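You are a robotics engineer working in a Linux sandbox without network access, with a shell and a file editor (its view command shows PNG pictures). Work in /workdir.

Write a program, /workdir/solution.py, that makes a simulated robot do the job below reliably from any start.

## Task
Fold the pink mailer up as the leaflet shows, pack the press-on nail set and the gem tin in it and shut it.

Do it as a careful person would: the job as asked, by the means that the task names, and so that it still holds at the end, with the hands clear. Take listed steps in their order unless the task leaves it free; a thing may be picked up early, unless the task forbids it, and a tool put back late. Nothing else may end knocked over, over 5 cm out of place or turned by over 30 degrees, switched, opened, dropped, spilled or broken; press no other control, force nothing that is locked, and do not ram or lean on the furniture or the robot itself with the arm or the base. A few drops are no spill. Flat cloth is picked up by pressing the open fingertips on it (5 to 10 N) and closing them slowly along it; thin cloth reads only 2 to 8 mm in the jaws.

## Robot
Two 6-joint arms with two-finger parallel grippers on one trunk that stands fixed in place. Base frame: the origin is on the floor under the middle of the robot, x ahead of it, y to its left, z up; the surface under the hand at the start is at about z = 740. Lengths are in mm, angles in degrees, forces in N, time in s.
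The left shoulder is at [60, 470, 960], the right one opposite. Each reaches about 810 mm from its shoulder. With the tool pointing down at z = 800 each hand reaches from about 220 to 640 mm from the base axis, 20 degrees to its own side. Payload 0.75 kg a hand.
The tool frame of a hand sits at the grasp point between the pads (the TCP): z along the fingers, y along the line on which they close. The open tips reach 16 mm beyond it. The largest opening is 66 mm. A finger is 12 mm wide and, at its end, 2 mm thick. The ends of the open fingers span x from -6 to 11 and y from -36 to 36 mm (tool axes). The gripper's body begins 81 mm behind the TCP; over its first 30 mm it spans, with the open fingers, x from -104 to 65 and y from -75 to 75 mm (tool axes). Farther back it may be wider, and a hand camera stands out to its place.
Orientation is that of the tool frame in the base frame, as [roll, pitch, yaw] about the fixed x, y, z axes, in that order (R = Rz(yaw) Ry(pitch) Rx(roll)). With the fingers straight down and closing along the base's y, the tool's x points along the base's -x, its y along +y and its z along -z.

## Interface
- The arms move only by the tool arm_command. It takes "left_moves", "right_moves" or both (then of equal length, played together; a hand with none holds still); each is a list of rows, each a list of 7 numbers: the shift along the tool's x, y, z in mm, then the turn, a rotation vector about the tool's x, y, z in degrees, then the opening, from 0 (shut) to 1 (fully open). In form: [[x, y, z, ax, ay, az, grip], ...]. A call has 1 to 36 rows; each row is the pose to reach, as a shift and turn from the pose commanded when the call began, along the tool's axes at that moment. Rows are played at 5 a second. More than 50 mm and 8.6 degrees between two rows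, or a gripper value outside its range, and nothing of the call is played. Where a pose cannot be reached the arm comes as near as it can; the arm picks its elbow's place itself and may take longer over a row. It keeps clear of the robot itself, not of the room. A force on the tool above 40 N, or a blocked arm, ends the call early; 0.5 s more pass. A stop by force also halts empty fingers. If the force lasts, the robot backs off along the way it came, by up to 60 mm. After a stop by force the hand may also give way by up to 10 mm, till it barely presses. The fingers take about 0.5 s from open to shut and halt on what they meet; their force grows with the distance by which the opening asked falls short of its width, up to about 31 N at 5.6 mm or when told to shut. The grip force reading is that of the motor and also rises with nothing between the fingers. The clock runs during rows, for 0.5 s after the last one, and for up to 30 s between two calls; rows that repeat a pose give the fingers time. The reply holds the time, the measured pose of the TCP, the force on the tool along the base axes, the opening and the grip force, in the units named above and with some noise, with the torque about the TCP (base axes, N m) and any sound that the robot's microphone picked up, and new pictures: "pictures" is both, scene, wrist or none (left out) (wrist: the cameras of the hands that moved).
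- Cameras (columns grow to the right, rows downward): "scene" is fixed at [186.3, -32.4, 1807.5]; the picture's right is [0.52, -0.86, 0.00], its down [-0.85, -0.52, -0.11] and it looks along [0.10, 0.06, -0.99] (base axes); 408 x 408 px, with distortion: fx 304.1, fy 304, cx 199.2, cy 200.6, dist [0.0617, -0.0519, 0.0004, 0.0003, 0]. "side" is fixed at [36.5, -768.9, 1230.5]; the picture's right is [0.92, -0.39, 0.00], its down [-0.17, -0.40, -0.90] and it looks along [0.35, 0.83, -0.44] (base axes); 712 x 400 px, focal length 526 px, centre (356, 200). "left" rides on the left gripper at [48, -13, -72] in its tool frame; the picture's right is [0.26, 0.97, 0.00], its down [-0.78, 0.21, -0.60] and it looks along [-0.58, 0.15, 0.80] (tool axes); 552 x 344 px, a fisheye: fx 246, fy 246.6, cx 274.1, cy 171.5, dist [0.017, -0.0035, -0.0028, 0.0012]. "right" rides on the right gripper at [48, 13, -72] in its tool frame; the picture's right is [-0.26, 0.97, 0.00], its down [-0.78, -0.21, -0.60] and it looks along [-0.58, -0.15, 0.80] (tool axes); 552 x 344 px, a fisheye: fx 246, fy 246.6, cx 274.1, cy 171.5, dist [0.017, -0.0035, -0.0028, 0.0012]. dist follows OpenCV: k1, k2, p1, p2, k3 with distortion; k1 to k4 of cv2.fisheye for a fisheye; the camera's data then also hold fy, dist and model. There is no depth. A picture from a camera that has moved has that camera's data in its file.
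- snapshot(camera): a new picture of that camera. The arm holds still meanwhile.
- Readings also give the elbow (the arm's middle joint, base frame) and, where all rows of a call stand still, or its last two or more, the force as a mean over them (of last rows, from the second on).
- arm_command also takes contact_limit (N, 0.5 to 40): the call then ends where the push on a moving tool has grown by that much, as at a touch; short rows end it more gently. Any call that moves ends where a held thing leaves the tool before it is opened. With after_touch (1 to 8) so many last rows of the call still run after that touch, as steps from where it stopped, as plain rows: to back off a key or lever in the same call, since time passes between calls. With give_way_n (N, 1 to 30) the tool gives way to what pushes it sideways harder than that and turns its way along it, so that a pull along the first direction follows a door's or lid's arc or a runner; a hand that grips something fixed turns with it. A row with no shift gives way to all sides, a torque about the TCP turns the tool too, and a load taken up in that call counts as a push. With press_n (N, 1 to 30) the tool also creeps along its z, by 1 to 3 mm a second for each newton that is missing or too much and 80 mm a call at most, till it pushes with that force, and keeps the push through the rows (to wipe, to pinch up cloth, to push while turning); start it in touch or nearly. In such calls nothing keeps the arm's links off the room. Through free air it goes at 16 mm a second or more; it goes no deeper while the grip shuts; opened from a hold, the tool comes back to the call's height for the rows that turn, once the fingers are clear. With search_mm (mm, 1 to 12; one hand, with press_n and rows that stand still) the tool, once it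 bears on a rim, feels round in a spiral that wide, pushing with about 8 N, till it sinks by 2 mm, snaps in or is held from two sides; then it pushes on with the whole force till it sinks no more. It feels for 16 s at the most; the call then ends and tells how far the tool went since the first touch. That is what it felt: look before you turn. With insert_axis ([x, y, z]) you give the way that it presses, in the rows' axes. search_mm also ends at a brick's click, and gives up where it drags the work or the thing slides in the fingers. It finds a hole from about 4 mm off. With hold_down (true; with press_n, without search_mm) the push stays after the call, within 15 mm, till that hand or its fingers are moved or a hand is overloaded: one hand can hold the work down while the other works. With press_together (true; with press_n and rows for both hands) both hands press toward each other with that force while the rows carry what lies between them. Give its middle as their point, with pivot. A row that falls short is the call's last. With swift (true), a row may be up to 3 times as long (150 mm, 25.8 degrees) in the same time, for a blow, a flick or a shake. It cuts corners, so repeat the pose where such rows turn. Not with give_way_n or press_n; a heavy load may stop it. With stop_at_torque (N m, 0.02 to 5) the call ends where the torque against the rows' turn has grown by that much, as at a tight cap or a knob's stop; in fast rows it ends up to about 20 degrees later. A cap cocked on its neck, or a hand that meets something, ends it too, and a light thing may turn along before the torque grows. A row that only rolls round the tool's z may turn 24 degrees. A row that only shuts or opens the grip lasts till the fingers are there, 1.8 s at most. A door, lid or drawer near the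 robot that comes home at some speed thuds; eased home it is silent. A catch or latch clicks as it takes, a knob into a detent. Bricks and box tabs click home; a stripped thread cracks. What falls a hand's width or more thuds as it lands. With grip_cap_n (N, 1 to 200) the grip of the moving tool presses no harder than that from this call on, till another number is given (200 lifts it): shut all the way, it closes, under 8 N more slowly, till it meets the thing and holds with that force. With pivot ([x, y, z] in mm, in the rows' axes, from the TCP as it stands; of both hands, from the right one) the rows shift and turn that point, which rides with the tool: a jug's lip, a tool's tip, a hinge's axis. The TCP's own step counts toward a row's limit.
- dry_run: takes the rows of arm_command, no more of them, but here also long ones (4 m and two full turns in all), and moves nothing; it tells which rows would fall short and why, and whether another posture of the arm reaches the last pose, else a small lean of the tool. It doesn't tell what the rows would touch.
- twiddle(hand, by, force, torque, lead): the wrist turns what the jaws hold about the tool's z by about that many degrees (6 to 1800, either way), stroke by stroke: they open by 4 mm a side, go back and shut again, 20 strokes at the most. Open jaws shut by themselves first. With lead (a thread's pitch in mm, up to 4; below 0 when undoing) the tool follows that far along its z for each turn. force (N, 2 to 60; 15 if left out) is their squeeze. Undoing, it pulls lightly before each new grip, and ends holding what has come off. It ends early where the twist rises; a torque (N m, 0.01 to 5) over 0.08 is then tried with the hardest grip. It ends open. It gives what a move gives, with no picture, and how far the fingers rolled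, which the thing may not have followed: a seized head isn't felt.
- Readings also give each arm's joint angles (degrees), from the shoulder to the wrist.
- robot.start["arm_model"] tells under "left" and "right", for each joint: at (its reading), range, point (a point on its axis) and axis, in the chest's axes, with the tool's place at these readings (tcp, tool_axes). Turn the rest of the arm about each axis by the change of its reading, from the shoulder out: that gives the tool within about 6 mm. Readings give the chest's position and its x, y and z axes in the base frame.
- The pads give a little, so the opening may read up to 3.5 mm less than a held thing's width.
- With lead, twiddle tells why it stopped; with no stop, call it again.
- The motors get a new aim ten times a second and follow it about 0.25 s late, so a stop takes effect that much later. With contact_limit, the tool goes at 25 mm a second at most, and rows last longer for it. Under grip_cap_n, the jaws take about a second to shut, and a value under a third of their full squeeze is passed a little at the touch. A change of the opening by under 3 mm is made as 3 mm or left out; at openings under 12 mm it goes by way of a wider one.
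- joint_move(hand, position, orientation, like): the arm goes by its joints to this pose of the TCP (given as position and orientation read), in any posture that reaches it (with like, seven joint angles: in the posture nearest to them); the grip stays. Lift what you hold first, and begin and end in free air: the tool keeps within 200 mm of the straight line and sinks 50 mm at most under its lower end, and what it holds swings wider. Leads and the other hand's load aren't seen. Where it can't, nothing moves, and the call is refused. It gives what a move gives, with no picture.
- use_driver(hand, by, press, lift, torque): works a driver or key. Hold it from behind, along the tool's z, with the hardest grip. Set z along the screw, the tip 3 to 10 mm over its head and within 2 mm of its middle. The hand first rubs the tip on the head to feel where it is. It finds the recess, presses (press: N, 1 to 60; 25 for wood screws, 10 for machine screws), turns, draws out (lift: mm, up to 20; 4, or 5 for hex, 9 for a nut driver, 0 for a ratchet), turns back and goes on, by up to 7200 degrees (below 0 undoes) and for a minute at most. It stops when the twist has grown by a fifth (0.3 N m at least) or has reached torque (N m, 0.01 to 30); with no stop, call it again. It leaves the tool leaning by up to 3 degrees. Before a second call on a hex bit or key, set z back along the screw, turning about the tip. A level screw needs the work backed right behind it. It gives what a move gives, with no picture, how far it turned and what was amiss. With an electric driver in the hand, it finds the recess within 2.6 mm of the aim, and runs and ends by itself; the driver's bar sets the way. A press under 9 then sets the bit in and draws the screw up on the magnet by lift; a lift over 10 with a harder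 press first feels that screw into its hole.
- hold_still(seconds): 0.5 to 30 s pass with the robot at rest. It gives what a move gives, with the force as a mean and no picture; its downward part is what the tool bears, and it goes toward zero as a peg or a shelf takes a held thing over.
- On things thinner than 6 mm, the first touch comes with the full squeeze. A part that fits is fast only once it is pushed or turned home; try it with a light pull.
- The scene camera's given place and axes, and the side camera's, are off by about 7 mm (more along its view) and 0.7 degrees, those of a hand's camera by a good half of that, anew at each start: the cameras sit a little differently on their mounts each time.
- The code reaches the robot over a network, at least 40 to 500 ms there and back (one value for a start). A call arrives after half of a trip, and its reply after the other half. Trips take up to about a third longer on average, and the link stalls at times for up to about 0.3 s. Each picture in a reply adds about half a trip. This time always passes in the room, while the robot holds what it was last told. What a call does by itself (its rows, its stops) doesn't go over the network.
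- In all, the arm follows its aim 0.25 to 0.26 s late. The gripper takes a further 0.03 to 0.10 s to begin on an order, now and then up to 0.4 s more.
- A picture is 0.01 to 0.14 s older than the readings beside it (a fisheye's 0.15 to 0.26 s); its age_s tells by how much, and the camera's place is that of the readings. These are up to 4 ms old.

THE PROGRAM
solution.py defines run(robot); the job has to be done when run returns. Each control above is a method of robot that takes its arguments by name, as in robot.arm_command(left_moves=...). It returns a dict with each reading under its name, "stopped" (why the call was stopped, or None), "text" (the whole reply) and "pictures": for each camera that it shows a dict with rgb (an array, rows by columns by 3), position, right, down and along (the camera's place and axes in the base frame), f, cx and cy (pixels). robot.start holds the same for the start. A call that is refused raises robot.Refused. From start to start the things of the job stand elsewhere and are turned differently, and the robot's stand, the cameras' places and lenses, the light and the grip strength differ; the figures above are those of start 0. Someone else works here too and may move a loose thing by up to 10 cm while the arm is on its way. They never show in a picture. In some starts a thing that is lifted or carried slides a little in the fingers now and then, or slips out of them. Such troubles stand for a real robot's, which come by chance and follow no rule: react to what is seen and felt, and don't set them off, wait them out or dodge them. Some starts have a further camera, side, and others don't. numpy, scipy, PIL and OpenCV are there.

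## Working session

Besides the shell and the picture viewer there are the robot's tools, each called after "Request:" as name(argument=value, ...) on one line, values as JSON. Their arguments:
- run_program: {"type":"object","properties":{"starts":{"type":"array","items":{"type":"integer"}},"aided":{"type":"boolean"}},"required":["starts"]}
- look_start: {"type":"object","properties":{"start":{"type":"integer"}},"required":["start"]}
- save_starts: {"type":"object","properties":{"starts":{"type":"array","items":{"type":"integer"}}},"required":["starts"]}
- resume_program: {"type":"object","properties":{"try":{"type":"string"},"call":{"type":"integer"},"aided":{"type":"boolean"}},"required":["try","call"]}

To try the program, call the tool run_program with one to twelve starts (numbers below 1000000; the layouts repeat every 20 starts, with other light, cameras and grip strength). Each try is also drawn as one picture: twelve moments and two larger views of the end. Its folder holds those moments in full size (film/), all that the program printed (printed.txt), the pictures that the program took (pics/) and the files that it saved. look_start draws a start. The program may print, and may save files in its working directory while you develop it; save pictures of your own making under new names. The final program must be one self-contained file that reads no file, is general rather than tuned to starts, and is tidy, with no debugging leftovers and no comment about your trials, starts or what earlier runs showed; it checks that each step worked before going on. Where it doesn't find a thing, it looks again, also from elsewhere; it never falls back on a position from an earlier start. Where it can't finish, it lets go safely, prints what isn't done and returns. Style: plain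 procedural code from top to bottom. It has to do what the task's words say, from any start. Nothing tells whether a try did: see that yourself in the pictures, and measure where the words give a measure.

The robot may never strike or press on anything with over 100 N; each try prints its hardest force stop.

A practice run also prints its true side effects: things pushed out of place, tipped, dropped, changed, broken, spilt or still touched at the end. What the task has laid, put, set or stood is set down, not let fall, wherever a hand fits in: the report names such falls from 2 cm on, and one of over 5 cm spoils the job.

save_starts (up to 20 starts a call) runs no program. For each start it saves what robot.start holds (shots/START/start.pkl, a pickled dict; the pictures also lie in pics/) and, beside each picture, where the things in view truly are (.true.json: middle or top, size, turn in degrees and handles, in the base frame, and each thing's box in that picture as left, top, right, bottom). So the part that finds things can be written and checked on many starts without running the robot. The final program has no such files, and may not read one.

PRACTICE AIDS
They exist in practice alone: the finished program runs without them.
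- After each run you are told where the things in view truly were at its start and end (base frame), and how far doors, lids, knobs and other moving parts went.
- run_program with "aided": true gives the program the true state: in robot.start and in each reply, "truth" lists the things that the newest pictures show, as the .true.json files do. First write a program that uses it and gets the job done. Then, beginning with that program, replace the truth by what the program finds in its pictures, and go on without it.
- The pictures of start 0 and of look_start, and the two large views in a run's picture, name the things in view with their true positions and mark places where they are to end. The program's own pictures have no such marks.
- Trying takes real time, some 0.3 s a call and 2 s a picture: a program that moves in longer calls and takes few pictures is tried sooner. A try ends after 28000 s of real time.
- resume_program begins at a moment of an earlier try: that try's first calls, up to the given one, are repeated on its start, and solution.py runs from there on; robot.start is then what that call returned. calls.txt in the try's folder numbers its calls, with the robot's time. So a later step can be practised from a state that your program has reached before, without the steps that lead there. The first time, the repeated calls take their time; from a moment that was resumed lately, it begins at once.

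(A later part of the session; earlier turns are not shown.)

Request:
run_program(starts=[16,22,24,25,33,37,20,28], aided=true)

```text
start 16: the program ran to its end; ended at 1643 s after 638 calls; force stops 0; side effects: none; picture: runs/105_start16/film.png
truly, at the start (base frame, mm): pink mailer middle [375.0, 3.0, 741.0], turned -62.0 degrees; press-on nail set middle [318.0, -299.0, 748.0], turned -7.0 degrees; pink mailer inside top [379.0, 5.0, 743.0], turned -62.0 degrees; gem tin middle [308.0, 363.0, 748.0], turned -86.0 degrees; pink mailer left back ear middle [396.0, 135.0, 741.0], turned to 0.0 degrees (shut 90.0, open 0.0); pink mailer left wall top middle [305.0, 136.0, 741.0], turned to -0.0 degrees (shut 90.0, open 0.0); pink mailer left inner wall middle [290.0, 165.0, 741.0], turned to -0.0 degrees (shut 90.0, open 0.0); pink mailer left lid wing middle [472.0, 164.0, 741.0], turned to 0.0 degrees (shut 90.0, open 0.0); pink mailer left outer wall middle [320.0, 107.0, 741.0], turned to -0.0 degrees (shut 90.0, open 0.0); pink mailer back wall middle [447.0, 40.0, 741.0], turned to -0.0 degrees (shut 90.0, open 0.0); pink mailer front wall middle [304.0, -35.0, 741.0], turned to 0.0 degrees (shut 90.0, open 0.0); pink mailer left front ear middle [255.0, 61.0, 741.0], turned to -0.0 degrees (shut 90.0, open 0.0); pink mailer lid middle [517.0, 77.0, 741.0], turned to -0.0 degrees (shut 90.0, open 0.0); pink mailer right front ear middle [354.0, -129.0, 741.0], turned to -0.0 degrees (shut 90.0, open 0.0); pink mailer tuck flap middle [584.0, 112.0, 741.0], turned to -0.0 degrees (shut 90.0, open 0.0); pink mailer right outer wall middle [430.0, -102.0, 741.0], turned to -0.0 degrees (shut 90.0, open 0.0)
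truly, at the end (base frame, mm): pink mailer middle [396.0, 0.0, 741.0], turned -83.0 degrees; press-on nail set middle [406.0, -39.0, 751.0], turned -173.0 degrees; pink mailer inside top [400.0, 0.0, 743.0], turned -83.0 degrees; gem tin middle [394.0, 39.0, 752.0], turned -140.0 degrees; purple towel middle [618.0, 564.0, 763.0], its own corners [[540.0, 628.0, 743.0], [612.0, 511.0, 742.0], [729.0, 507.0, 743.0], [583.0, 646.0, 751.0]], 25% lying open; pink mailer right wall top middle [406.0, -85.0, 800.0], turned to 93.9 degrees (shut 90.0, open 0.0); pink mailer right lid wing middle [402.0, -76.0, 813.0], turned to 91.9 degrees (shut 90.0, open 0.0); pink mailer left wall top middle [385.0, 84.0, 800.0], turned to 94.0 degrees (shut 90.0, open 0.0); pink mailer left lid wing middle [384.0, 76.0, 813.0], turned to 90.5 degrees (shut 90.0, open 0.0); pink mailer right outer wall middle [406.0, -88.0, 771.0], turned to 89.6 degrees (shut 90.0, open 0.0); pink mailer right front ear middle [378.0, -88.0, 769.0], turned to 90.0 degrees (shut 90.0, open 0.0); pink mailer left outer wall middle [385.0, 88.0, 771.0], turned to 89.6 degrees (shut 90.0, open 0.0); pink mailer left back ear middle [414.0, 87.0, 769.0], turned to 90.0 degrees (shut 90.0, open 0.0); pink mailer right inner wall middle [406.0, -81.0, 771.0], turned to 85.4 degrees (shut 90.0, open 0.0); pink mailer right back ear middle [434.0, -81.0, 769.0], turned to 90.0 degrees (shut 90.0, open 0.0); pink mailer left inner wall middle [386.0, 81.0, 771.0], turned to 85.3 degrees (shut 90.0, open 0.0)
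truly, parts that move: pink mailer left back ear turns from 90 (shut) to 0 (open) degrees: 0 at the start, -68.3 to 172 on the way, 90 at the end; pink mailer left wall top turns from 90 (shut) to 0 (open) degrees: -0 at the start, -0 to 98.8 on the way, 94 at the end; pink mailer left inner wall turns from 90 (shut) to 0 (open) degrees: -0 at the start, -0 to 93.9 on the way, 85.3 at the end; pink mailer left lid wing turns from 90 (shut) to 0 (open) degrees: 0 at the start, 0 to 154.3 on the way, 90.5 at the end; pink mailer left outer wall turns from 90 (shut) to 0 (open) degrees: -0 at the start, -0 to 90.7 on the way, 89.6 at the end; pink mailer back wall turns from 90 (shut) to 0 (open) degrees: -0 at the start, -0 to 159.4 on the way, 91.3 at the end; pink mailer front wall turns from 90 (shut) to 0 (open) degrees: 0 at the start, 0 to 152.2 on the way, 90.8 at the end; pink mailer left front ear turns from 90 (shut) to 0 (open) degrees: -0 at the start, -49.4 to 172 on the way, 90 at the end
The job is not finished: the hands keep being stopped (the lid sprang open).

start 22: the program ran to its end; ended at 1441 s after 513 calls; force stops 0; side effects: none; picture: runs/105_start22/film.png
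truly, at the start (base frame, mm): pink mailer middle [307.0, -19.0, 741.0], turned -78.0 degrees; press-on nail set middle [297.0, -291.0, 748.0], turned 38.0 degrees; pink mailer inside top [311.0, -18.0, 743.0], turned -78.0 degrees; gem tin middle [262.0, 343.0, 748.0], turned -75.0 degrees; pink mailer left inner wall middle [270.0, 160.0, 741.0], turned to -0.0 degrees (shut 90.0, open 0.0); pink mailer left wall top middle [276.0, 129.0, 741.0], turned to -0.0 degrees (shut 90.0, open 0.0); pink mailer left outer wall middle [283.0, 97.0, 741.0], turned to -0.0 degrees (shut 90.0, open 0.0); pink mailer left back ear middle [363.0, 102.0, 741.0], turned to 0.0 degrees (shut 90.0, open 0.0); pink mailer right outer wall middle [331.0, -134.0, 741.0], turned to -0.0 degrees (shut 90.0, open 0.0); pink mailer right wall top middle [337.0, -167.0, 741.0], turned to -0.0 degrees (shut 90.0, open 0.0); pink mailer right inner wall middle [344.0, -198.0, 741.0], turned to -0.0 degrees (shut 90.0, open 0.0); pink mailer right front ear middle [250.0, -140.0, 741.0], turned to -0.0 degrees (shut 90.0, open 0.0); pink mailer left lid wing middle [444.0, 110.0, 741.0], turned to 0.0 degrees (shut 90.0, open 0.0); pink mailer left front ear middle [207.0, 70.0, 741.0], turned to -0.0 degrees (shut 90.0, open 0.0); pink mailer right back ear middle [406.0, -108.0, 741.0], turned to 0.0 degrees (shut 90.0, open 0.0); pink mailer back wall middle [386.0, -2.0, 741.0], turned to -0.0 degrees (shut 90.0, open 0.0)
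truly, at the end (base frame, mm): pink mailer middle [395.0, 3.0, 741.0], turned -86.0 degrees; press-on nail set middle [403.0, -34.0, 751.0], turned -176.0 degrees; pink mailer inside top [399.0, 4.0, 743.0], turned -86.0 degrees; gem tin middle [394.0, 39.0, 752.0], turned -146.0 degrees; purple towel middle [568.0, 564.0, 763.0], its own corners [[490.0, 628.0, 743.0], [562.0, 511.0, 742.0], [679.0, 507.0, 743.0], [534.0, 646.0, 751.0]], 25% lying open; pink mailer left wall top middle [390.0, 88.0, 800.0], turned to 94.0 degrees (shut 90.0, open 0.0); pink mailer right wall top middle [401.0, -82.0, 800.0], turned to 94.7 degrees (shut 90.0, open 0.0); pink mailer left outer wall middle [389.0, 92.0, 771.0], turned to 89.6 degrees (shut 90.0, open 0.0); pink mailer left back ear middle [418.0, 90.0, 769.0], turned to 89.5 degrees (shut 90.0, open 0.0); pink mailer left inner wall middle [390.0, 85.0, 771.0], turned to 85.3 degrees (shut 90.0, open 0.0); pink mailer left front ear middle [360.0, 86.0, 770.0], turned to 89.5 degrees (shut 90.0, open 0.0); pink mailer left lid wing middle [391.0, 80.0, 777.0], turned to 91.9 degrees (shut 90.0, open 0.0); pink mailer right front ear middle [329.0, -95.0, 769.0], turned to -66.8 degrees (shut 90.0, open 0.0); pink mailer right outer wall middle [401.0, -85.0, 771.0], turned to 89.5 degrees (shut 90.0, open 0.0); pink mailer right inner wall middle [400.0, -78.0, 771.0], turned to 84.6 degrees (shut 90.0, open 0.0); pink mailer right back ear middle [429.0, -80.0, 769.0], turned to 89.5 degrees (shut 90.0, open 0.0)
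truly, parts that move: pink mailer left inner wall turns from 90 (shut) to 0 (open) degrees: -0 at the start, -0 to 110.3 on the way, 85.3 at the end; pink mailer left wall top turns from 90 (shut) to 0 (open) degrees: -0 at the start, -0.1 to 98.8 on the way, 94 at the end; pink mailer left outer wall turns from 90 (shut) to 0 (open) degrees: -0 at the start, -0.1 to 90.6 on the way, 89.6 at the end; pink mailer left back ear turns from 90 (shut) to 0 (open) degrees: 0 at the start, -66.1 to 172 on the way, 89.5 at the end; pink mailer right outer wall turns from 90 (shut) to 0 (open) degrees: -0 at the start, -0.1 to 90 on the way, 89.5 at the end; pink mailer right wall top turns from 90 (shut) to 0 (open) degrees: -0 at the start, -0 to 94.8 on the way, 94.7 at the end; pink mailer right inner wall turns from 90 (shut) to 0 (open) degrees: -0 at the start, -0 to 111.1 on the way, 84.6 at the end; pink mailer right front ear turns from 90 (shut) to 0 (open) degrees: -0 at the start, -70.9 to -0 on the way, -66.8 at the end
The mailer is folded, packed and shut.

start 24: the program ran to its end; ended at 1642 s after 539 calls; force stops 0; side effects: none; picture: runs/105_start24/film.png
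truly, at the start (base frame, mm): pink mailer middle [322.0, 29.0, 741.0], turned -104.0 degrees; press-on nail set middle [328.0, -284.0, 748.0], turned -117.0 degrees; pink mailer inside top [326.0, 28.0, 743.0], turned -104.0 degrees; gem tin middle [337.0, 297.0, 748.0], turned -73.0 degrees; pink mailer left inner wall middle [365.0, 207.0, 741.0], turned to -0.0 degrees (shut 90.0, open 0.0); pink mailer left wall top middle [358.0, 176.0, 741.0], turned to -0.0 degrees (shut 90.0, open 0.0); pink mailer right back ear middle [374.0, -94.0, 741.0], turned to 0.0 degrees (shut 90.0, open 0.0); pink mailer left outer wall middle [350.0, 144.0, 741.0], turned to -0.0 degrees (shut 90.0, open 0.0); pink mailer right lid wing middle [455.0, -104.0, 741.0], turned to 0.0 degrees (shut 90.0, open 0.0); pink mailer right wall top middle [286.0, -118.0, 741.0], turned to -0.0 degrees (shut 90.0, open 0.0); pink mailer right inner wall middle [279.0, -149.0, 741.0], turned to -0.0 degrees (shut 90.0, open 0.0); pink mailer right outer wall middle [294.0, -86.0, 741.0], turned to -0.0 degrees (shut 90.0, open 0.0); pink mailer left front ear middle [270.0, 152.0, 741.0], turned to -0.0 degrees (shut 90.0, open 0.0); pink mailer left back ear middle [425.0, 115.0, 741.0], turned to 0.0 degrees (shut 90.0, open 0.0); pink mailer back wall middle [401.0, 10.0, 741.0], turned to -0.0 degrees (shut 90.0, open 0.0); pink mailer lid middle [478.0, -9.0, 741.0], turned to -0.0 degrees (shut 90.0, open 0.0)
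truly, at the end (base frame, mm): pink mailer middle [403.0, -5.0, 741.0], turned -89.0 degrees; press-on nail set middle [409.0, -36.0, 751.0], turned 0.0 degrees; pink mailer inside top [407.0, -5.0, 743.0], turned -89.0 degrees; gem tin middle [406.0, 33.0, 752.0], turned -102.0 degrees; purple towel middle [618.0, 514.0, 763.0], its own corners [[540.0, 578.0, 743.0], [612.0, 461.0, 742.0], [729.0, 457.0, 743.0], [584.0, 596.0, 751.0]], 25% lying open; pink mailer right wall top middle [405.0, -90.0, 800.0], turned to 94.2 degrees (shut 90.0, open 0.0); pink mailer left wall top middle [402.0, 80.0, 800.0], turned to 94.1 degrees (shut 90.0, open 0.0); pink mailer right outer wall middle [405.0, -94.0, 771.0], turned to 89.6 degrees (shut 90.0, open 0.0); pink mailer left outer wall middle [402.0, 83.0, 771.0], turned to 89.6 degrees (shut 90.0, open 0.0); pink mailer right front ear middle [376.0, -91.0, 770.0], turned to 90.0 degrees (shut 90.0, open 0.0); pink mailer right inner wall middle [405.0, -87.0, 771.0], turned to 85.1 degrees (shut 90.0, open 0.0); pink mailer right back ear middle [434.0, -89.0, 769.0], turned to 90.0 degrees (shut 90.0, open 0.0); pink mailer right lid wing middle [406.0, -81.0, 777.0], turned to 92.0 degrees (shut 90.0, open 0.0); pink mailer left back ear middle [430.0, 80.0, 769.0], turned to 89.8 degrees (shut 90.0, open 0.0); pink mailer left front ear middle [372.0, 79.0, 770.0], turned to 89.8 degrees (shut 90.0, open 0.0); pink mailer left inner wall middle [402.0, 76.0, 771.0], turned to 85.2 degrees (shut 90.0, open 0.0)
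truly, parts that move: pink mailer left inner wall turns from 90 (shut) to 0 (open) degrees: -0 at the start, -1.6 to 109.5 on the way, 85.2 at the end; pink mailer left wall top turns from 90 (shut) to 0 (open) degrees: -0 at the start, -0 to 98.8 on the way, 94.1 at the end; pink mailer right back ear turns from 90 (shut) to 0 (open) degrees: 0 at the start, -67.2 to 172 on the way, 90 at the end; pink mailer left outer wall turns from 90 (shut) to 0 (open) degrees: -0 at the start, -0 to 90.7 on the way, 89.6 at the end; pink mailer right lid wing turns from 90 (shut) to 0 (open) degrees: 0 at the start, -1.3 to 155.8 on the way, 92 at the end; pink mailer right wall top turns from 90 (shut) to 0 (open) degrees: -0 at the start, -0.1 to 98.9 on the way, 94.2 at the end; pink mailer right inner wall turns from 90 (shut) to 0 (open) degrees: -0 at the start, -0 to 109.7 on the way, 85.1 at the end; pink mailer right outer wall turns from 90 (shut) to 0 (open) degrees: -0 at the start, -0 to 90.6 on the way, 89.6 at the end
The mailer is folded, packed and shut.

start 25: the program ran to its end; ended at 1414 s after 535 calls; force stops 0; side effects: none; picture: runs/105_start25/film.png
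truly, at the start (base frame, mm): pink mailer middle [382.0, -37.0, 741.0], turned -143.0 degrees; press-on nail set middle [325.0, -354.0, 748.0], turned 29.0 degrees; pink mailer inside top [385.0, -40.0, 743.0], turned -143.0 degrees; gem tin middle [337.0, 281.0, 748.0], turned -107.0 degrees; pink mailer front wall middle [333.0, 27.0, 741.0], turned to 0.0 degrees (shut 90.0, open 0.0); pink mailer left front ear middle [420.0, 91.0, 741.0], turned to -0.0 degrees (shut 90.0, open 0.0); pink mailer left outer wall middle [476.0, 34.0, 741.0], turned to -0.0 degrees (shut 90.0, open 0.0); pink mailer right front ear middle [248.0, -38.0, 741.0], turned to -0.0 degrees (shut 90.0, open 0.0); pink mailer left wall top middle [502.0, 54.0, 741.0], turned to -0.0 degrees (shut 90.0, open 0.0); pink mailer left inner wall middle [528.0, 74.0, 741.0], turned to -0.0 degrees (shut 90.0, open 0.0); pink mailer right outer wall middle [288.0, -108.0, 741.0], turned to -0.0 degrees (shut 90.0, open 0.0); pink mailer back wall middle [431.0, -102.0, 741.0], turned to -0.0 degrees (shut 90.0, open 0.0); pink mailer left back ear middle [516.0, -35.0, 741.0], turned to 0.0 degrees (shut 90.0, open 0.0); pink mailer right wall top middle [262.0, -128.0, 741.0], turned to -0.0 degrees (shut 90.0, open 0.0); pink mailer right back ear middle [345.0, -165.0, 741.0], turned to 0.0 degrees (shut 90.0, open 0.0); pink mailer right inner wall middle [236.0, -147.0, 741.0], turned to -0.0 degrees (shut 90.0, open 0.0)
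truly, at the end (base frame, mm): pink mailer middle [402.0, -5.0, 741.0], turned -87.0 degrees; press-on nail set middle [408.0, -41.0, 751.0], turned -180.0 degrees; pink mailer inside top [406.0, -5.0, 743.0], turned -87.0 degrees; gem tin middle [402.0, 31.0, 752.0], turned -133.0 degrees; purple towel middle [618.0, 514.0, 763.0], its own corners [[540.0, 578.0, 743.0], [612.0, 461.0, 742.0], [729.0, 457.0, 743.0], [583.0, 596.0, 751.0]], 25% lying open; pink mailer right wall top middle [407.0, -90.0, 800.0], turned to 94.2 degrees (shut 90.0, open 0.0); pink mailer right outer wall middle [407.0, -94.0, 771.0], turned to 89.6 degrees (shut 90.0, open 0.0); pink mailer left wall top middle [398.0, 80.0, 800.0], turned to 94.0 degrees (shut 90.0, open 0.0); pink mailer right front ear middle [377.0, -92.0, 770.0], turned to 89.9 degrees (shut 90.0, open 0.0); pink mailer right inner wall middle [406.0, -87.0, 771.0], turned to 85.1 degrees (shut 90.0, open 0.0); pink mailer right back ear middle [435.0, -89.0, 769.0], turned to 90.0 degrees (shut 90.0, open 0.0); pink mailer right lid wing middle [407.0, -82.0, 777.0], turned to 90.0 degrees (shut 90.0, open 0.0); pink mailer left outer wall middle [397.0, 83.0, 771.0], turned to 89.6 degrees (shut 90.0, open 0.0); pink mailer left back ear middle [426.0, 81.0, 769.0], turned to 89.5 degrees (shut 90.0, open 0.0); pink mailer left front ear middle [368.0, 78.0, 770.0], turned to 89.6 degrees (shut 90.0, open 0.0); pink mailer left inner wall middle [398.0, 76.0, 771.0], turned to 85.3 degrees (shut 90.0, open 0.0)
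truly, parts that move: pink mailer front wall turns from 90 (shut) to 0 (open) degrees: 0 at the start, 0 to 150.9 on the way, 89.3 at the end; pink mailer left front ear turns from 90 (shut) to 0 (open) degrees: -0 at the start, -44.7 to 172 on the way, 89.6 at the end; pink mailer left outer wall turns from 90 (shut) to 0 (open) degrees: -0 at the start, -0 to 90.7 on the way, 89.6 at the end; pink mailer right front ear turns from 90 (shut) to 0 (open) degrees: -0 at the start, -44.7 to 165.6 on the way, 89.9 at the end; pink mailer left wall top turns from 90 (shut) to 0 (open) degrees: -0 at the start, -0 to 98.9 on the way, 94 at the end; pink mailer left inner wall turns from 90 (shut) to 0 (open) degrees: -0 at the start, -0.5 to 109.1 on the way, 85.3 at the end; pink mailer right outer wall turns from 90 (shut) to 0 (open) degrees: -0 at the start, -0.1 to 90.6 on the way, 89.6 at the end; pink mailer back wall turns from 90 (shut) to 0 (open) degrees: -0 at the start, -0 to 159.6 on the way, 91.2 at the end
The mailer is folded, packed and shut.

start 33: the program ran to its end; ended at 1361 s after 502 calls; force stops 0; side effects: none; picture: runs/105_start33/film.png
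truly, at the start (base frame, mm): pink mailer middle [343.0, 93.0, 741.0], turned -115.0 degrees; press-on nail set middle [286.0, -244.0, 748.0], turned -100.0 degrees; pink mailer inside top [347.0, 92.0, 743.0], turned -115.0 degrees; gem tin middle [284.0, 370.0, 748.0], turned -77.0 degrees; pink mailer right back ear middle [369.0, -38.0, 741.0], turned to 0.0 degrees (shut 90.0, open 0.0); pink mailer right outer wall middle [293.0, -13.0, 741.0], turned to -0.0 degrees (shut 90.0, open 0.0); pink mailer right wall top middle [279.0, -43.0, 741.0], turned to -0.0 degrees (shut 90.0, open 0.0); pink mailer right inner wall middle [265.0, -72.0, 741.0], turned to -0.0 degrees (shut 90.0, open 0.0); pink mailer back wall middle [417.0, 59.0, 741.0], turned to -0.0 degrees (shut 90.0, open 0.0); pink mailer right lid wing middle [446.0, -64.0, 741.0], turned to 0.0 degrees (shut 90.0, open 0.0); pink mailer right front ear middle [225.0, 30.0, 741.0], turned to -0.0 degrees (shut 90.0, open 0.0); pink mailer lid middle [488.0, 25.0, 741.0], turned to -0.0 degrees (shut 90.0, open 0.0); pink mailer front wall middle [270.0, 128.0, 741.0], turned to 0.0 degrees (shut 90.0, open 0.0); pink mailer tuck flap middle [557.0, -8.0, 741.0], turned to -0.0 degrees (shut 90.0, open 0.0); pink mailer left back ear middle [461.0, 157.0, 741.0], turned to 0.0 degrees (shut 90.0, open 0.0); pink mailer left front ear middle [317.0, 225.0, 741.0], turned to -0.0 degrees (shut 90.0, open 0.0)
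truly, at the end (base frame, mm): pink mailer middle [388.0, -2.0, 741.0], turned -92.0 degrees; press-on nail set middle [393.0, -32.0, 751.0], turned -3.0 degrees; pink mailer inside top [392.0, -3.0, 743.0], turned -92.0 degrees; gem tin middle [393.0, 36.0, 752.0], turned -138.0 degrees; purple towel middle [568.0, 564.0, 763.0], its own corners [[490.0, 628.0, 743.0], [562.0, 511.0, 742.0], [679.0, 507.0, 743.0], [534.0, 646.0, 751.0]], 25% lying open; pink mailer right wall top middle [386.0, -88.0, 800.0], turned to 93.9 degrees (shut 90.0, open 0.0); pink mailer left wall top middle [391.0, 83.0, 800.0], turned to 94.2 degrees (shut 90.0, open 0.0); pink mailer right outer wall middle [386.0, -91.0, 771.0], turned to 89.6 degrees (shut 90.0, open 0.0); pink mailer left outer wall middle [391.0, 86.0, 771.0], turned to 89.6 degrees (shut 90.0, open 0.0); pink mailer right back ear middle [414.0, -88.0, 769.0], turned to 89.6 degrees (shut 90.0, open 0.0); pink mailer right inner wall middle [386.0, -84.0, 771.0], turned to 85.4 degrees (shut 90.0, open 0.0); pink mailer right front ear middle [356.0, -87.0, 770.0], turned to 89.6 degrees (shut 90.0, open 0.0); pink mailer left front ear middle [362.0, 83.0, 770.0], turned to 89.6 degrees (shut 90.0, open 0.0); pink mailer right lid wing middle [387.0, -79.0, 777.0], turned to 92.1 degrees (shut 90.0, open 0.0); pink mailer left back ear middle [420.0, 82.0, 769.0], turned to 89.6 degrees (shut 90.0, open 0.0); pink mailer left inner wall middle [391.0, 79.0, 771.0], turned to 85.1 degrees (shut 90.0, open 0.0)
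truly, parts that move: pink mailer right back ear turns from 90 (shut) to 0 (open) degrees: 0 at the start, -67.2 to 172 on the way, 89.6 at the end; pink mailer right outer wall turns from 90 (shut) to 0 (open) degrees: -0 at the start, -0.1 to 90.7 on the way, 89.6 at the end; pink mailer right wall top turns from 90 (shut) to 0 (open) degrees: -0 at the start, -0.1 to 98.9 on the way, 93.9 at the end; pink mailer right inner wall turns from 90 (shut) to 0 (open) degrees: -0 at the start, -0 to 110.1 on the way, 85.4 at the end; pink mailer back wall turns from 90 (shut) to 0 (open) degrees: -0 at the start, -0 to 159 on the way, 91.2 at the end; pink mailer right lid wing turns from 90 (shut) to 0 (open) degrees: 0 at the start, -1.5 to 156.3 on the way, 92.1 at the end; pink mailer right front ear turns from 90 (shut) to 0 (open) degrees: -0 at the start, -73.5 to 169.4 on the way, 89.6 at the end; pink mailer lid turns from 90 (shut) to 0 (open) degrees: -0 at the start, -13.7 to 91.5 on the way, 91.5 at the end
The mailer is folded, packed and shut.

start 37: the program ran to its end; ended at 1327 s after 498 calls; force stops 0; side effects: none; picture: runs/105_start37/film.png
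truly, at the start (base frame, mm): pink mailer middle [406.0, 109.0, 741.0], turned -75.0 degrees; press-on nail set middle [319.0, -176.0, 748.0], turned 45.0 degrees; pink mailer inside top [410.0, 110.0, 743.0], turned -75.0 degrees; gem tin middle [337.0, 379.0, 748.0], turned -102.0 degrees; pink mailer left inner wall middle [360.0, 286.0, 741.0], turned to -0.0 degrees (shut 90.0, open 0.0); pink mailer left wall top middle [368.0, 255.0, 741.0], turned to -0.0 degrees (shut 90.0, open 0.0); pink mailer left outer wall middle [376.0, 223.0, 741.0], turned to -0.0 degrees (shut 90.0, open 0.0); pink mailer left front ear middle [302.0, 193.0, 741.0], turned to -0.0 degrees (shut 90.0, open 0.0); pink mailer left back ear middle [456.0, 233.0, 741.0], turned to 0.0 degrees (shut 90.0, open 0.0); pink mailer left lid wing middle [536.0, 245.0, 741.0], turned to 0.0 degrees (shut 90.0, open 0.0); pink mailer front wall middle [328.0, 89.0, 741.0], turned to 0.0 degrees (shut 90.0, open 0.0); pink mailer back wall middle [484.0, 130.0, 741.0], turned to -0.0 degrees (shut 90.0, open 0.0); pink mailer right front ear middle [356.0, -15.0, 741.0], turned to -0.0 degrees (shut 90.0, open 0.0); pink mailer lid middle [561.0, 150.0, 741.0], turned to -0.0 degrees (shut 90.0, open 0.0); pink mailer right outer wall middle [436.0, -5.0, 741.0], turned to -0.0 degrees (shut 90.0, open 0.0); pink mailer right wall top middle [444.0, -37.0, 741.0], turned to -0.0 degrees (shut 90.0, open 0.0)
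truly, at the end (base frame, mm): pink mailer middle [393.0, -2.0, 741.0], turned -90.0 degrees; press-on nail set middle [399.0, -35.0, 751.0], turned -180.0 degrees; pink mailer inside top [397.0, -2.0, 743.0], turned -90.0 degrees; gem tin middle [401.0, 36.0, 752.0], turned -165.0 degrees; pink mailer left wall top middle [393.0, 83.0, 800.0], turned to 94.2 degrees (shut 90.0, open 0.0); pink mailer right wall top middle [393.0, -87.0, 800.0], turned to 94.1 degrees (shut 90.0, open 0.0); pink mailer left outer wall middle [393.0, 86.0, 771.0], turned to 89.6 degrees (shut 90.0, open 0.0); pink mailer right outer wall middle [393.0, -91.0, 771.0], turned to 89.6 degrees (shut 90.0, open 0.0); pink mailer left back ear middle [421.0, 83.0, 769.0], turned to 90.0 degrees (shut 90.0, open 0.0); pink mailer left front ear middle [364.0, 83.0, 770.0], turned to 90.0 degrees (shut 90.0, open 0.0); pink mailer right front ear middle [364.0, -87.0, 770.0], turned to 90.0 degrees (shut 90.0, open 0.0); pink mailer left inner wall middle [393.0, 79.0, 771.0], turned to 85.1 degrees (shut 90.0, open 0.0); pink mailer right back ear middle [422.0, -87.0, 769.0], turned to 89.9 degrees (shut 90.0, open 0.0); pink mailer right inner wall middle [393.0, -84.0, 771.0], turned to 85.2 degrees (shut 90.0, open 0.0); pink mailer left lid wing middle [394.0, 74.0, 777.0], turned to 93.3 degrees (shut 90.0, open 0.0); pink mailer right lid wing middle [395.0, -79.0, 777.0], turned to 91.4 degrees (shut 90.0, open 0.0)
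truly, parts that move: pink mailer left inner wall turns from 90 (shut) to 0 (open) degrees: -0 at the start, -0.7 to 109.4 on the way, 85.1 at the end; pink mailer left wall top turns from 90 (shut) to 0 (open) degrees: -0 at the start, -0.1 to 98.3 on the way, 94.2 at the end; pink mailer left outer wall turns from 90 (shut) to 0 (open) degrees: -0 at the start, -0.1 to 90.8 on the way, 89.6 at the end; pink mailer left front ear turns from 90 (shut) to 0 (open) degrees: -0 at the start, -26.4 to 172 on the way, 90 at the end; pink mailer left back ear turns from 90 (shut) to 0 (open) degrees: 0 at the start, -70.2 to 172 on the way, 90 at the end; pink mailer left lid wing turns from 90 (shut) to 0 (open) degrees: 0 at the start, -1.1 to 158.6 on the way, 93.3 at the end; pink mailer front wall turns from 90 (shut) to 0 (open) degrees: 0 at the start, 0 to 145.8 on the way, 89.3 at the end; pink mailer back wall turns from 90 (shut) to 0 (open) degrees: -0 at the start, -0 to 160 on the way, 91.2 at the end
The mailer is folded, packed and shut.

start 20: the program ran to its end; ended at 1479 s after 526 calls; force stops 0; side effects: none; picture: runs/105_start20/film.png
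truly, at the start (base frame, mm): pink mailer middle [415.0, 143.0, 741.0], turned -91.0 degrees; press-on nail set middle [307.0, -295.0, 748.0], turned -49.0 degrees; pink mailer inside top [419.0, 143.0, 743.0], turned -91.0 degrees; gem tin middle [323.0, 345.0, 748.0], turned -101.0 degrees; pink mailer left wall top middle [417.0, 294.0, 741.0], turned to -0.0 degrees (shut 90.0, open 0.0); pink mailer left outer wall middle [416.0, 261.0, 741.0], turned to -0.0 degrees (shut 90.0, open 0.0); pink mailer left inner wall middle [417.0, 326.0, 741.0], turned to -0.0 degrees (shut 90.0, open 0.0); pink mailer left front ear middle [337.0, 251.0, 741.0], turned to -0.0 degrees (shut 90.0, open 0.0); pink mailer right front ear middle [333.0, 37.0, 741.0], turned to -0.0 degrees (shut 90.0, open 0.0); pink mailer left back ear middle [496.0, 249.0, 741.0], turned to 0.0 degrees (shut 90.0, open 0.0); pink mailer right inner wall middle [412.0, -40.0, 741.0], turned to -0.0 degrees (shut 90.0, open 0.0); pink mailer right wall top middle [412.0, -8.0, 741.0], turned to -0.0 degrees (shut 90.0, open 0.0); pink mailer front wall middle [334.0, 144.0, 741.0], turned to 0.0 degrees (shut 90.0, open 0.0); pink mailer right outer wall middle [413.0, 25.0, 741.0], turned to -0.0 degrees (shut 90.0, open 0.0); pink mailer back wall middle [496.0, 142.0, 741.0], turned to -0.0 degrees (shut 90.0, open 0.0); pink mailer left lid wing middle [577.0, 239.0, 741.0], turned to 0.0 degrees (shut 90.0, open 0.0)
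truly, at the end (base frame, mm): pink mailer middle [396.0, -4.0, 741.0], turned -88.0 degrees; press-on nail set middle [402.0, -38.0, 751.0], turned 3.0 degrees; pink mailer inside top [400.0, -4.0, 743.0], turned -88.0 degrees; gem tin middle [395.0, 32.0, 751.0], turned -143.0 degrees; purple towel middle [618.0, 564.0, 763.0], its own corners [[540.0, 628.0, 743.0], [612.0, 511.0, 742.0], [729.0, 507.0, 743.0], [584.0, 646.0, 751.0]], 25% lying open; pink mailer right wall top middle [398.0, -89.0, 800.0], turned to 94.1 degrees (shut 90.0, open 0.0); pink mailer left wall top middle [393.0, 81.0, 800.0], turned to 94.2 degrees (shut 90.0, open 0.0); pink mailer right outer wall middle [398.0, -92.0, 771.0], turned to 89.6 degrees (shut 90.0, open 0.0); pink mailer left outer wall middle [393.0, 85.0, 771.0], turned to 89.6 degrees (shut 90.0, open 0.0); pink mailer right front ear middle [369.0, -90.0, 770.0], turned to 89.4 degrees (shut 90.0, open 0.0); pink mailer left back ear middle [421.0, 82.0, 769.0], turned to 90.0 degrees (shut 90.0, open 0.0); pink mailer right inner wall middle [398.0, -85.0, 771.0], turned to 85.2 degrees (shut 90.0, open 0.0); pink mailer right back ear middle [427.0, -88.0, 769.0], turned to 89.5 degrees (shut 90.0, open 0.0); pink mailer left inner wall middle [393.0, 77.0, 771.0], turned to 85.1 degrees (shut 90.0, open 0.0); pink mailer left front ear middle [364.0, 80.0, 770.0], turned to 90.0 degrees (shut 90.0, open 0.0); pink mailer right lid wing middle [399.0, -81.0, 777.0], turned to 89.0 degrees (shut 90.0, open 0.0)
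truly, parts that move: pink mailer left wall top turns from 90 (shut) to 0 (open) degrees: -0 at the start, -0 to 98.8 on the way, 94.2 at the end; pink mailer left outer wall turns from 90 (shut) to 0 (open) degrees: -0 at the start, -0 to 90.7 on the way, 89.6 at the end; pink mailer left inner wall turns from 90 (shut) to 0 (open) degrees: -0 at the start, -1.6 to 109.3 on the way, 85.1 at the end; pink mailer left front ear turns from 90 (shut) to 0 (open) degrees: -0 at the start, -41.2 to 172 on the way, 90 at the end; pink mailer right front ear turns from 90 (shut) to 0 (open) degrees: -0 at the start, -41.2 to 168.1 on the way, 89.4 at the end; pink mailer left back ear turns from 90 (shut) to 0 (open) degrees: 0 at the start, -69.8 to 172 on the way, 90 at the end; pink mailer right inner wall turns from 90 (shut) to 0 (open) degrees: -0 at the start, -0 to 109.4 on the way, 85.2 at the end; pink mailer right wall top turns from 90 (shut) to 0 (open) degrees: -0 at the start, -0.1 to 98.9 on the way, 94.1 at the end
The mailer is folded, packed and shut.

start 28: the program ran to its end; ended at 1423 s after 527 calls; force stops 0; side effects: none; picture: runs/105_start28/film.png
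truly, at the start (base frame, mm): pink mailer middle [395.0, -107.0, 741.0], turned -124.0 degrees; press-on nail set middle [346.0, -364.0, 748.0], turned 51.0 degrees; pink mailer inside top [399.0, -109.0, 743.0], turned -124.0 degrees; gem tin middle [283.0, 250.0, 748.0], turned -82.0 degrees; pink mailer right back ear middle [401.0, -240.0, 741.0], turned to 0.0 degrees (shut 90.0, open 0.0); pink mailer right lid wing middle [473.0, -278.0, 741.0], turned to 0.0 degrees (shut 90.0, open 0.0); pink mailer right wall top middle [311.0, -232.0, 741.0], turned to -0.0 degrees (shut 90.0, open 0.0); pink mailer right outer wall middle [329.0, -205.0, 741.0], turned to -0.0 degrees (shut 90.0, open 0.0); pink mailer right inner wall middle [293.0, -258.0, 741.0], turned to -0.0 degrees (shut 90.0, open 0.0); pink mailer back wall middle [462.0, -152.0, 741.0], turned to -0.0 degrees (shut 90.0, open 0.0); pink mailer lid middle [528.0, -197.0, 741.0], turned to -0.0 degrees (shut 90.0, open 0.0); pink mailer left front ear middle [389.0, 27.0, 741.0], turned to -0.0 degrees (shut 90.0, open 0.0); pink mailer tuck flap middle [591.0, -239.0, 741.0], turned to -0.0 degrees (shut 90.0, open 0.0); pink mailer front wall middle [328.0, -62.0, 741.0], turned to 0.0 degrees (shut 90.0, open 0.0); pink mailer right front ear middle [269.0, -151.0, 741.0], turned to -0.0 degrees (shut 90.0, open 0.0); pink mailer left outer wall middle [461.0, -9.0, 741.0], turned to -0.0 degrees (shut 90.0, open 0.0)
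truly, at the end (base frame, mm): pink mailer middle [396.0, -1.0, 741.0], turned -87.0 degrees; press-on nail set middle [404.0, -38.0, 751.0], turned -177.0 degrees; pink mailer inside top [400.0, 0.0, 743.0], turned -87.0 degrees; gem tin middle [398.0, 35.0, 752.0], turned -124.0 degrees; purple towel middle [618.0, 464.0, 763.0], its own corners [[540.0, 528.0, 743.0], [612.0, 411.0, 742.0], [729.0, 407.0, 743.0], [584.0, 546.0, 751.0]], 25% lying open; pink mailer right wall top middle [401.0, -86.0, 800.0], turned to 94.0 degrees (shut 90.0, open 0.0); pink mailer left wall top middle [392.0, 84.0, 800.0], turned to 94.2 degrees (shut 90.0, open 0.0); pink mailer right outer wall middle [401.0, -89.0, 771.0], turned to 89.6 degrees (shut 90.0, open 0.0); pink mailer left outer wall middle [391.0, 88.0, 771.0], turned to 89.6 degrees (shut 90.0, open 0.0); pink mailer right front ear middle [371.0, -87.0, 770.0], turned to 89.4 degrees (shut 90.0, open 0.0); pink mailer right inner wall middle [400.0, -82.0, 771.0], turned to 85.3 degrees (shut 90.0, open 0.0); pink mailer right back ear middle [429.0, -84.0, 769.0], turned to 89.5 degrees (shut 90.0, open 0.0); pink mailer left back ear middle [420.0, 86.0, 769.0], turned to 89.8 degrees (shut 90.0, open 0.0); pink mailer right lid wing middle [401.0, -77.0, 777.0], turned to 90.7 degrees (shut 90.0, open 0.0); pink mailer left inner wall middle [392.0, 81.0, 771.0], turned to 85.1 degrees (shut 90.0, open 0.0); pink mailer left front ear middle [362.0, 83.0, 770.0], turned to 89.8 degrees (shut 90.0, open 0.0)
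truly, parts that move: pink mailer right back ear turns from 90 (shut) to 0 (open) degrees: 0 at the start, -67 to 172 on the way, 89.5 at the end; pink mailer right lid wing turns from 90 (shut) to 0 (open) degrees: 0 at the start, -0.4 to 155.4 on the way, 90.7 at the end; pink mailer right wall top turns from 90 (shut) to 0 (open) degrees: -0 at the start, -0.1 to 98.3 on the way, 94 at the end; pink mailer right outer wall turns from 90 (shut) to 0 (open) degrees: -0 at the start, -0.1 to 90.6 on the way, 89.6 at the end; pink mailer right inner wall turns from 90 (shut) to 0 (open) degrees: -0 at the start, -0 to 109.8 on the way, 85.3 at the end; pink mailer back wall turns from 90 (shut) to 0 (open) degrees: -0 at the start, -0 to 159 on the way, 91.2 at the end; pink mailer lid turns from 90 (shut) to 0 (open) degrees: -0 at the start, -10.3 to 91.5 on the way, 91.5 at the end; pink mailer left front ear turns from 90 (shut) to 0 (open) degrees: -0 at the start, -44.8 to 172 on the way, 89.8 at the end
The mailer is folded, packed and shut.
```

```bash
cd /workdir; ./ov 105; echo; awk '/## shut/{f=1} f' runs/105_start16/log.txt | cut -c1-200 | head -40; echo; awk '/## fold_ears right/{f=1} /## pack/{f=0} f' runs/105_start22/log.txt | cut -c1-220
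```

```text
105_start16 lay_o@0 creasl@98 rfronr@131 rbackl@173 drag@205 earsl@212 earsr@240 sidel@268 sider@338 packn@383 packg@440 tuckr@463 wingl@482 wingr@502 shutr@522 => The job is not finished: the hands keep being stopped (the lid sprang open).
    636 see slr (391 -1 7)e(-4.8 -0.7 -0.2) f=86/91 lwi=120/90 rwi=124/92 d0.02
105_start20 lay_o@0 creasl@96 rfronr@129 rbackl@184 drag@216 earsl@223 earsr@251 sidel@279 sider@353 packn@398 packg@421 tuckr@444 wingl@463 wingr@483 shutr@503 => The mailer is folded, packed and shut.
    525 see slr (396 -0 2)e(-0.1 3.7 -0.2) l=96/92 t=89/88 lwi=100/90 rwi=100/89 d0.01
105_start22 lay_o@0 creasr@110 rfronl@159 rbackr@178 drag@210 earsl@217 earsr@245 sidel@265 sider@335 packn@376 packg@407 tuckr@430 wingl@450 wingr@470 shutr@490 => The mailer is folded, packed and shut.
    512 see slr (397 5 4)e(2.2 1.9 -0.1) l=90/92 t=84/88 lwi=96/92 rfe=90/-67 rwi=96/91 d0.00
105_start24 lay_o@0 creasl@98 rfronr@131 rbackl@193 drag@225 earsl@232 earsr@260 sidel@288 sider@362 packn@407 packg@434 tuckr@457 wingl@476 wingr@496 shutr@516 => The mailer is folded, packed and shut.
    538 see slr (404 -1 1)e(1.0 3.9 0.4) l=96/92 t=89/88 lwi=96/89 rwi=100/92 d0.01
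105_start25 lay_o@0 creasl@102 rfronr@135 rbackl@189 drag@221 earsl@228 earsr@256 sidel@284 sider@358 packn@403 packg@430 tuckr@453 wingl@472 wingr@492 shutr@512 => The mailer is folded, packed and shut.
    534 see slr (401 -8 3)e(-1.3 -2.5 0.4) l=92/92 t=83/88 lwi=96/91 rwi=100/90 d0.01
105_start28 lay_o@0 creasl@102 rfronr@135 rbackl@181 drag@213 earsl@220 earsr@248 sidel@276 sider@346 packn@387 packg@414 tuckr@445 wingl@464 wingr@484 shutr@504 => The mailer is folded, packed and shut.
    526 see slr (394 -3 2)e(-2.2 -1.9 -0.5) l=86/92 t=90/88 lwi=92/91 rwi=96/91 d0.00
105_start33 lay_o@0 creasl@100 rfronr@133 rbackl@154 drag@186 earsl@193 earsr@221 sidel@249 sider@319 packn@364 packg@387 tuckr@410 wingl@431 wingr@459 shutr@479 => The mailer is folded, packed and shut.
    501 see slr (390 -0 -2)e(1.7 1.7 -0.1) l=96/92 t=89/88 lwi=100/90 rwi=100/92 d0.00
105_start37 lay_o@0 creasr@97 rfronl@130 rbackr@148 drag@180 earsl@187 earsr@215 sidel@243 sider@306 packn@361 packg@392 tuckr@415 wingl@435 wingr@455 shutr@475 => The mailer is folded, packed and shut.
    497 see slr (396 -1 0)e(3.4 0.7 0.3) l=86/92 t=89/88 lwi=92/93 rwi=96/91 d0.00

522 ## shut right t=1373
530 see slr (408 3 2)e(-4.4 -1.1 0.4) l=43/42 lwt=90/94 liw=90/85 rwt=90/94 riw=90/85 d0.01
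533 SHORT right hand  row 12 (row 12: the arm is stretched; short by 8.0 mm and 0.0 degrees)
550 see slr (400 -14 13)e(-4.8 -1.7 0.4) f=87/91 l=55/53 t=59/63 lwt=90/94 liw=90/85 lwi=123/91 rwt=90/94 riw=90/85 rwi=124/92 d0.01
556 see slr (401 -13 13)e(-4.4 -1.3 0.4) f=87/91 lwt=90/94 liw=90/85 lwi=123/91 rwt=90/94 riw=90/85 rwi=124/92 d0.02
564 see slr (394 -0 0)e(-5.1 -0.3 -0.6) f=87/91 lwt=90/94 liw=90/85 lwi=123/91 rwt=90/94 riw=90/85 rwi=124/92 d0.02
578 see slr (389 -0 7)e(-4.2 -0.0 -0.6) f=87/91 l=54/53 t=62/65 lwt=90/94 liw=90/85 lwi=120/91 rwt=90/94 riw=90/85 rwi=124/92 d0.01
584 see slr (389 -0 8)e(-4.2 -0.3 -0.4) f=86/91 lwt=90/94 liw=90/85 lwi=120/91 rwt=90/94 riw=90/85 rwi=124/92 d0.02
590 see slr (395 -0 0)e(-4.9 -0.3 0.0) f=87/91 lwt=90/94 liw=90/85 lwi=120/91 rwt=90/94 riw=90/85 rwi=124/92 d0.02
604 see slr (390 0 8)e(-5.0 -0.6 0.0) l=54/53 t=61/64 lwt=90/94 liw=90/85 lwi=114/91 rwt=90/94 riw=90/85 rwi=124/92 d0.01
610 see slr (390 0 8)e(-5.0 -0.8 0.1) f=87/91 lwt=90/94 liw=90/85 lwi=114/91 rwt=90/94 riw=90/85 rwi=124/92 d0.02
616 see slr (396 0 -0)e(-5.1 -0.6 -0.1) f=87/91 lwt=90/94 liw=90/85 lwi=114/91 rwt=90/94 riw=90/85 rwi=124/92 d0.02
630 see slr (391 -1 7)e(-5.0 -0.6 -0.3) f=88/91 l=54/53 t=61/63 lwt=90/94 liw=90/85 lwi=120/90 rwt=90/94 riw=90/85 rwi=124/92 d0.01
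636 see slr (391 -1 7)e(-4.8 -0.7 -0.2) f=86/91 lwt=90/94 liw=90/85 lwi=120/90 rwt=90/94 riw=90/85 rwi=124/92 d0.02
PRINT The job is not finished: the hands keep being stopped (the lid sprang open).

245 ## fold_ears right t=702
250 see sr (396 -0 -2)e(2.1 0.6 0.5) f=115/73 lfe=92/101 lbe=95/101 rfe=115/-16 d0.00
260 see sr (396 -1 -1)e(1.9 0.4 0.5) f=115/73 b=73/74 lfe=92/101 lbe=97/101 rfe=115/-16 rbe=95/101 d0.00
265 see slr (397 -1 -2)e(2.7 0.2 0.4) f=115/73 lfe=92/101 rfe=115/-16 rbe=98/101 d0.00
265 ## fold_side left t=768
270 see sl (397 -0 -2)e(2.4 0.6 0.4) f=115/73 lfe=92/101 rfe=115/-16 d0.00
277 see sl (397 -0 -2)e(2.5 0.6 0.4) f=115/73 b=89/89 l=3/0 lfe=92/101 rfe=115/-16 d0.00
282 see sl (396 -0 -1)e(1.7 -0.1 -0.1) f=87/88 lfe=92/101 rfe=115/-16 d0.01
289 see sl (396 0 -1)e(1.9 0.4 -0.1) lfe=92/101 rfe=115/-16 d0.01
299 see sl (396 0 -1)e(1.9 0.4 -0.0) lfe=92/101 low=3/-0 lwt=1/6 liw=1/2 rfe=115/-16 d0.01
309 see sl (396 0 -1)e(1.0 0.3 -0.1) lfe=92/101 low=37/83 lwt=9/16 liw=9/6 rfe=115/-16 d0.02
315 see sl (397 2 -1)e(2.3 -0.0 0.1) lfe=92/101 low=37/83 lwt=9/10 liw=9/6 rfe=115/-16 d0.01
321 heard: click
327 see sl (397 4 -1)e(1.5 2.0 -0.2) l=4/0 lbe=99/89 low=90/90 lwt=71/85 liw=71/94 rfe=115/-16 d0.02
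335 see slr (398 3 -1)e(1.7 1.0 0.2) lbe=99/90 low=88/90 lwt=72/94 liw=72/85 rfe=115/-16 d0.00
335 ## fold_side right t=967
340 see sr (398 2 -1)e(1.9 0.4 0.2) lwt=90/94 liw=90/85 rfe=115/-16 d0.00
350 see sr (398 2 -1)e(2.3 -0.2 0.3) lwt=90/94 liw=90/85 rfe=115/-17 row=32/33 rwt=9/29 riw=9/4 d0.00
356 see sr (399 2 -1)e(1.9 1.1 0.3) lwt=90/95 liw=90/85 rfe=115/-17 row=31/33 rwt=9/12 riw=9/4 d0.00
362 heard: click
368 see sr (402 3 -1)e(1.2 1.1 0.2) lwt=90/95 liw=90/84 rfe=115/-67 rbe=101/90 row=87/90 rwt=84/80 riw=84/99 d0.00
376 see slr (402 4 -1)e(1.2 1.8 0.3) lwt=90/95 liw=90/84 rfe=115/-67 rbe=101/89 row=86/90 rwt=76/95 riw=76/84 d0.00
```

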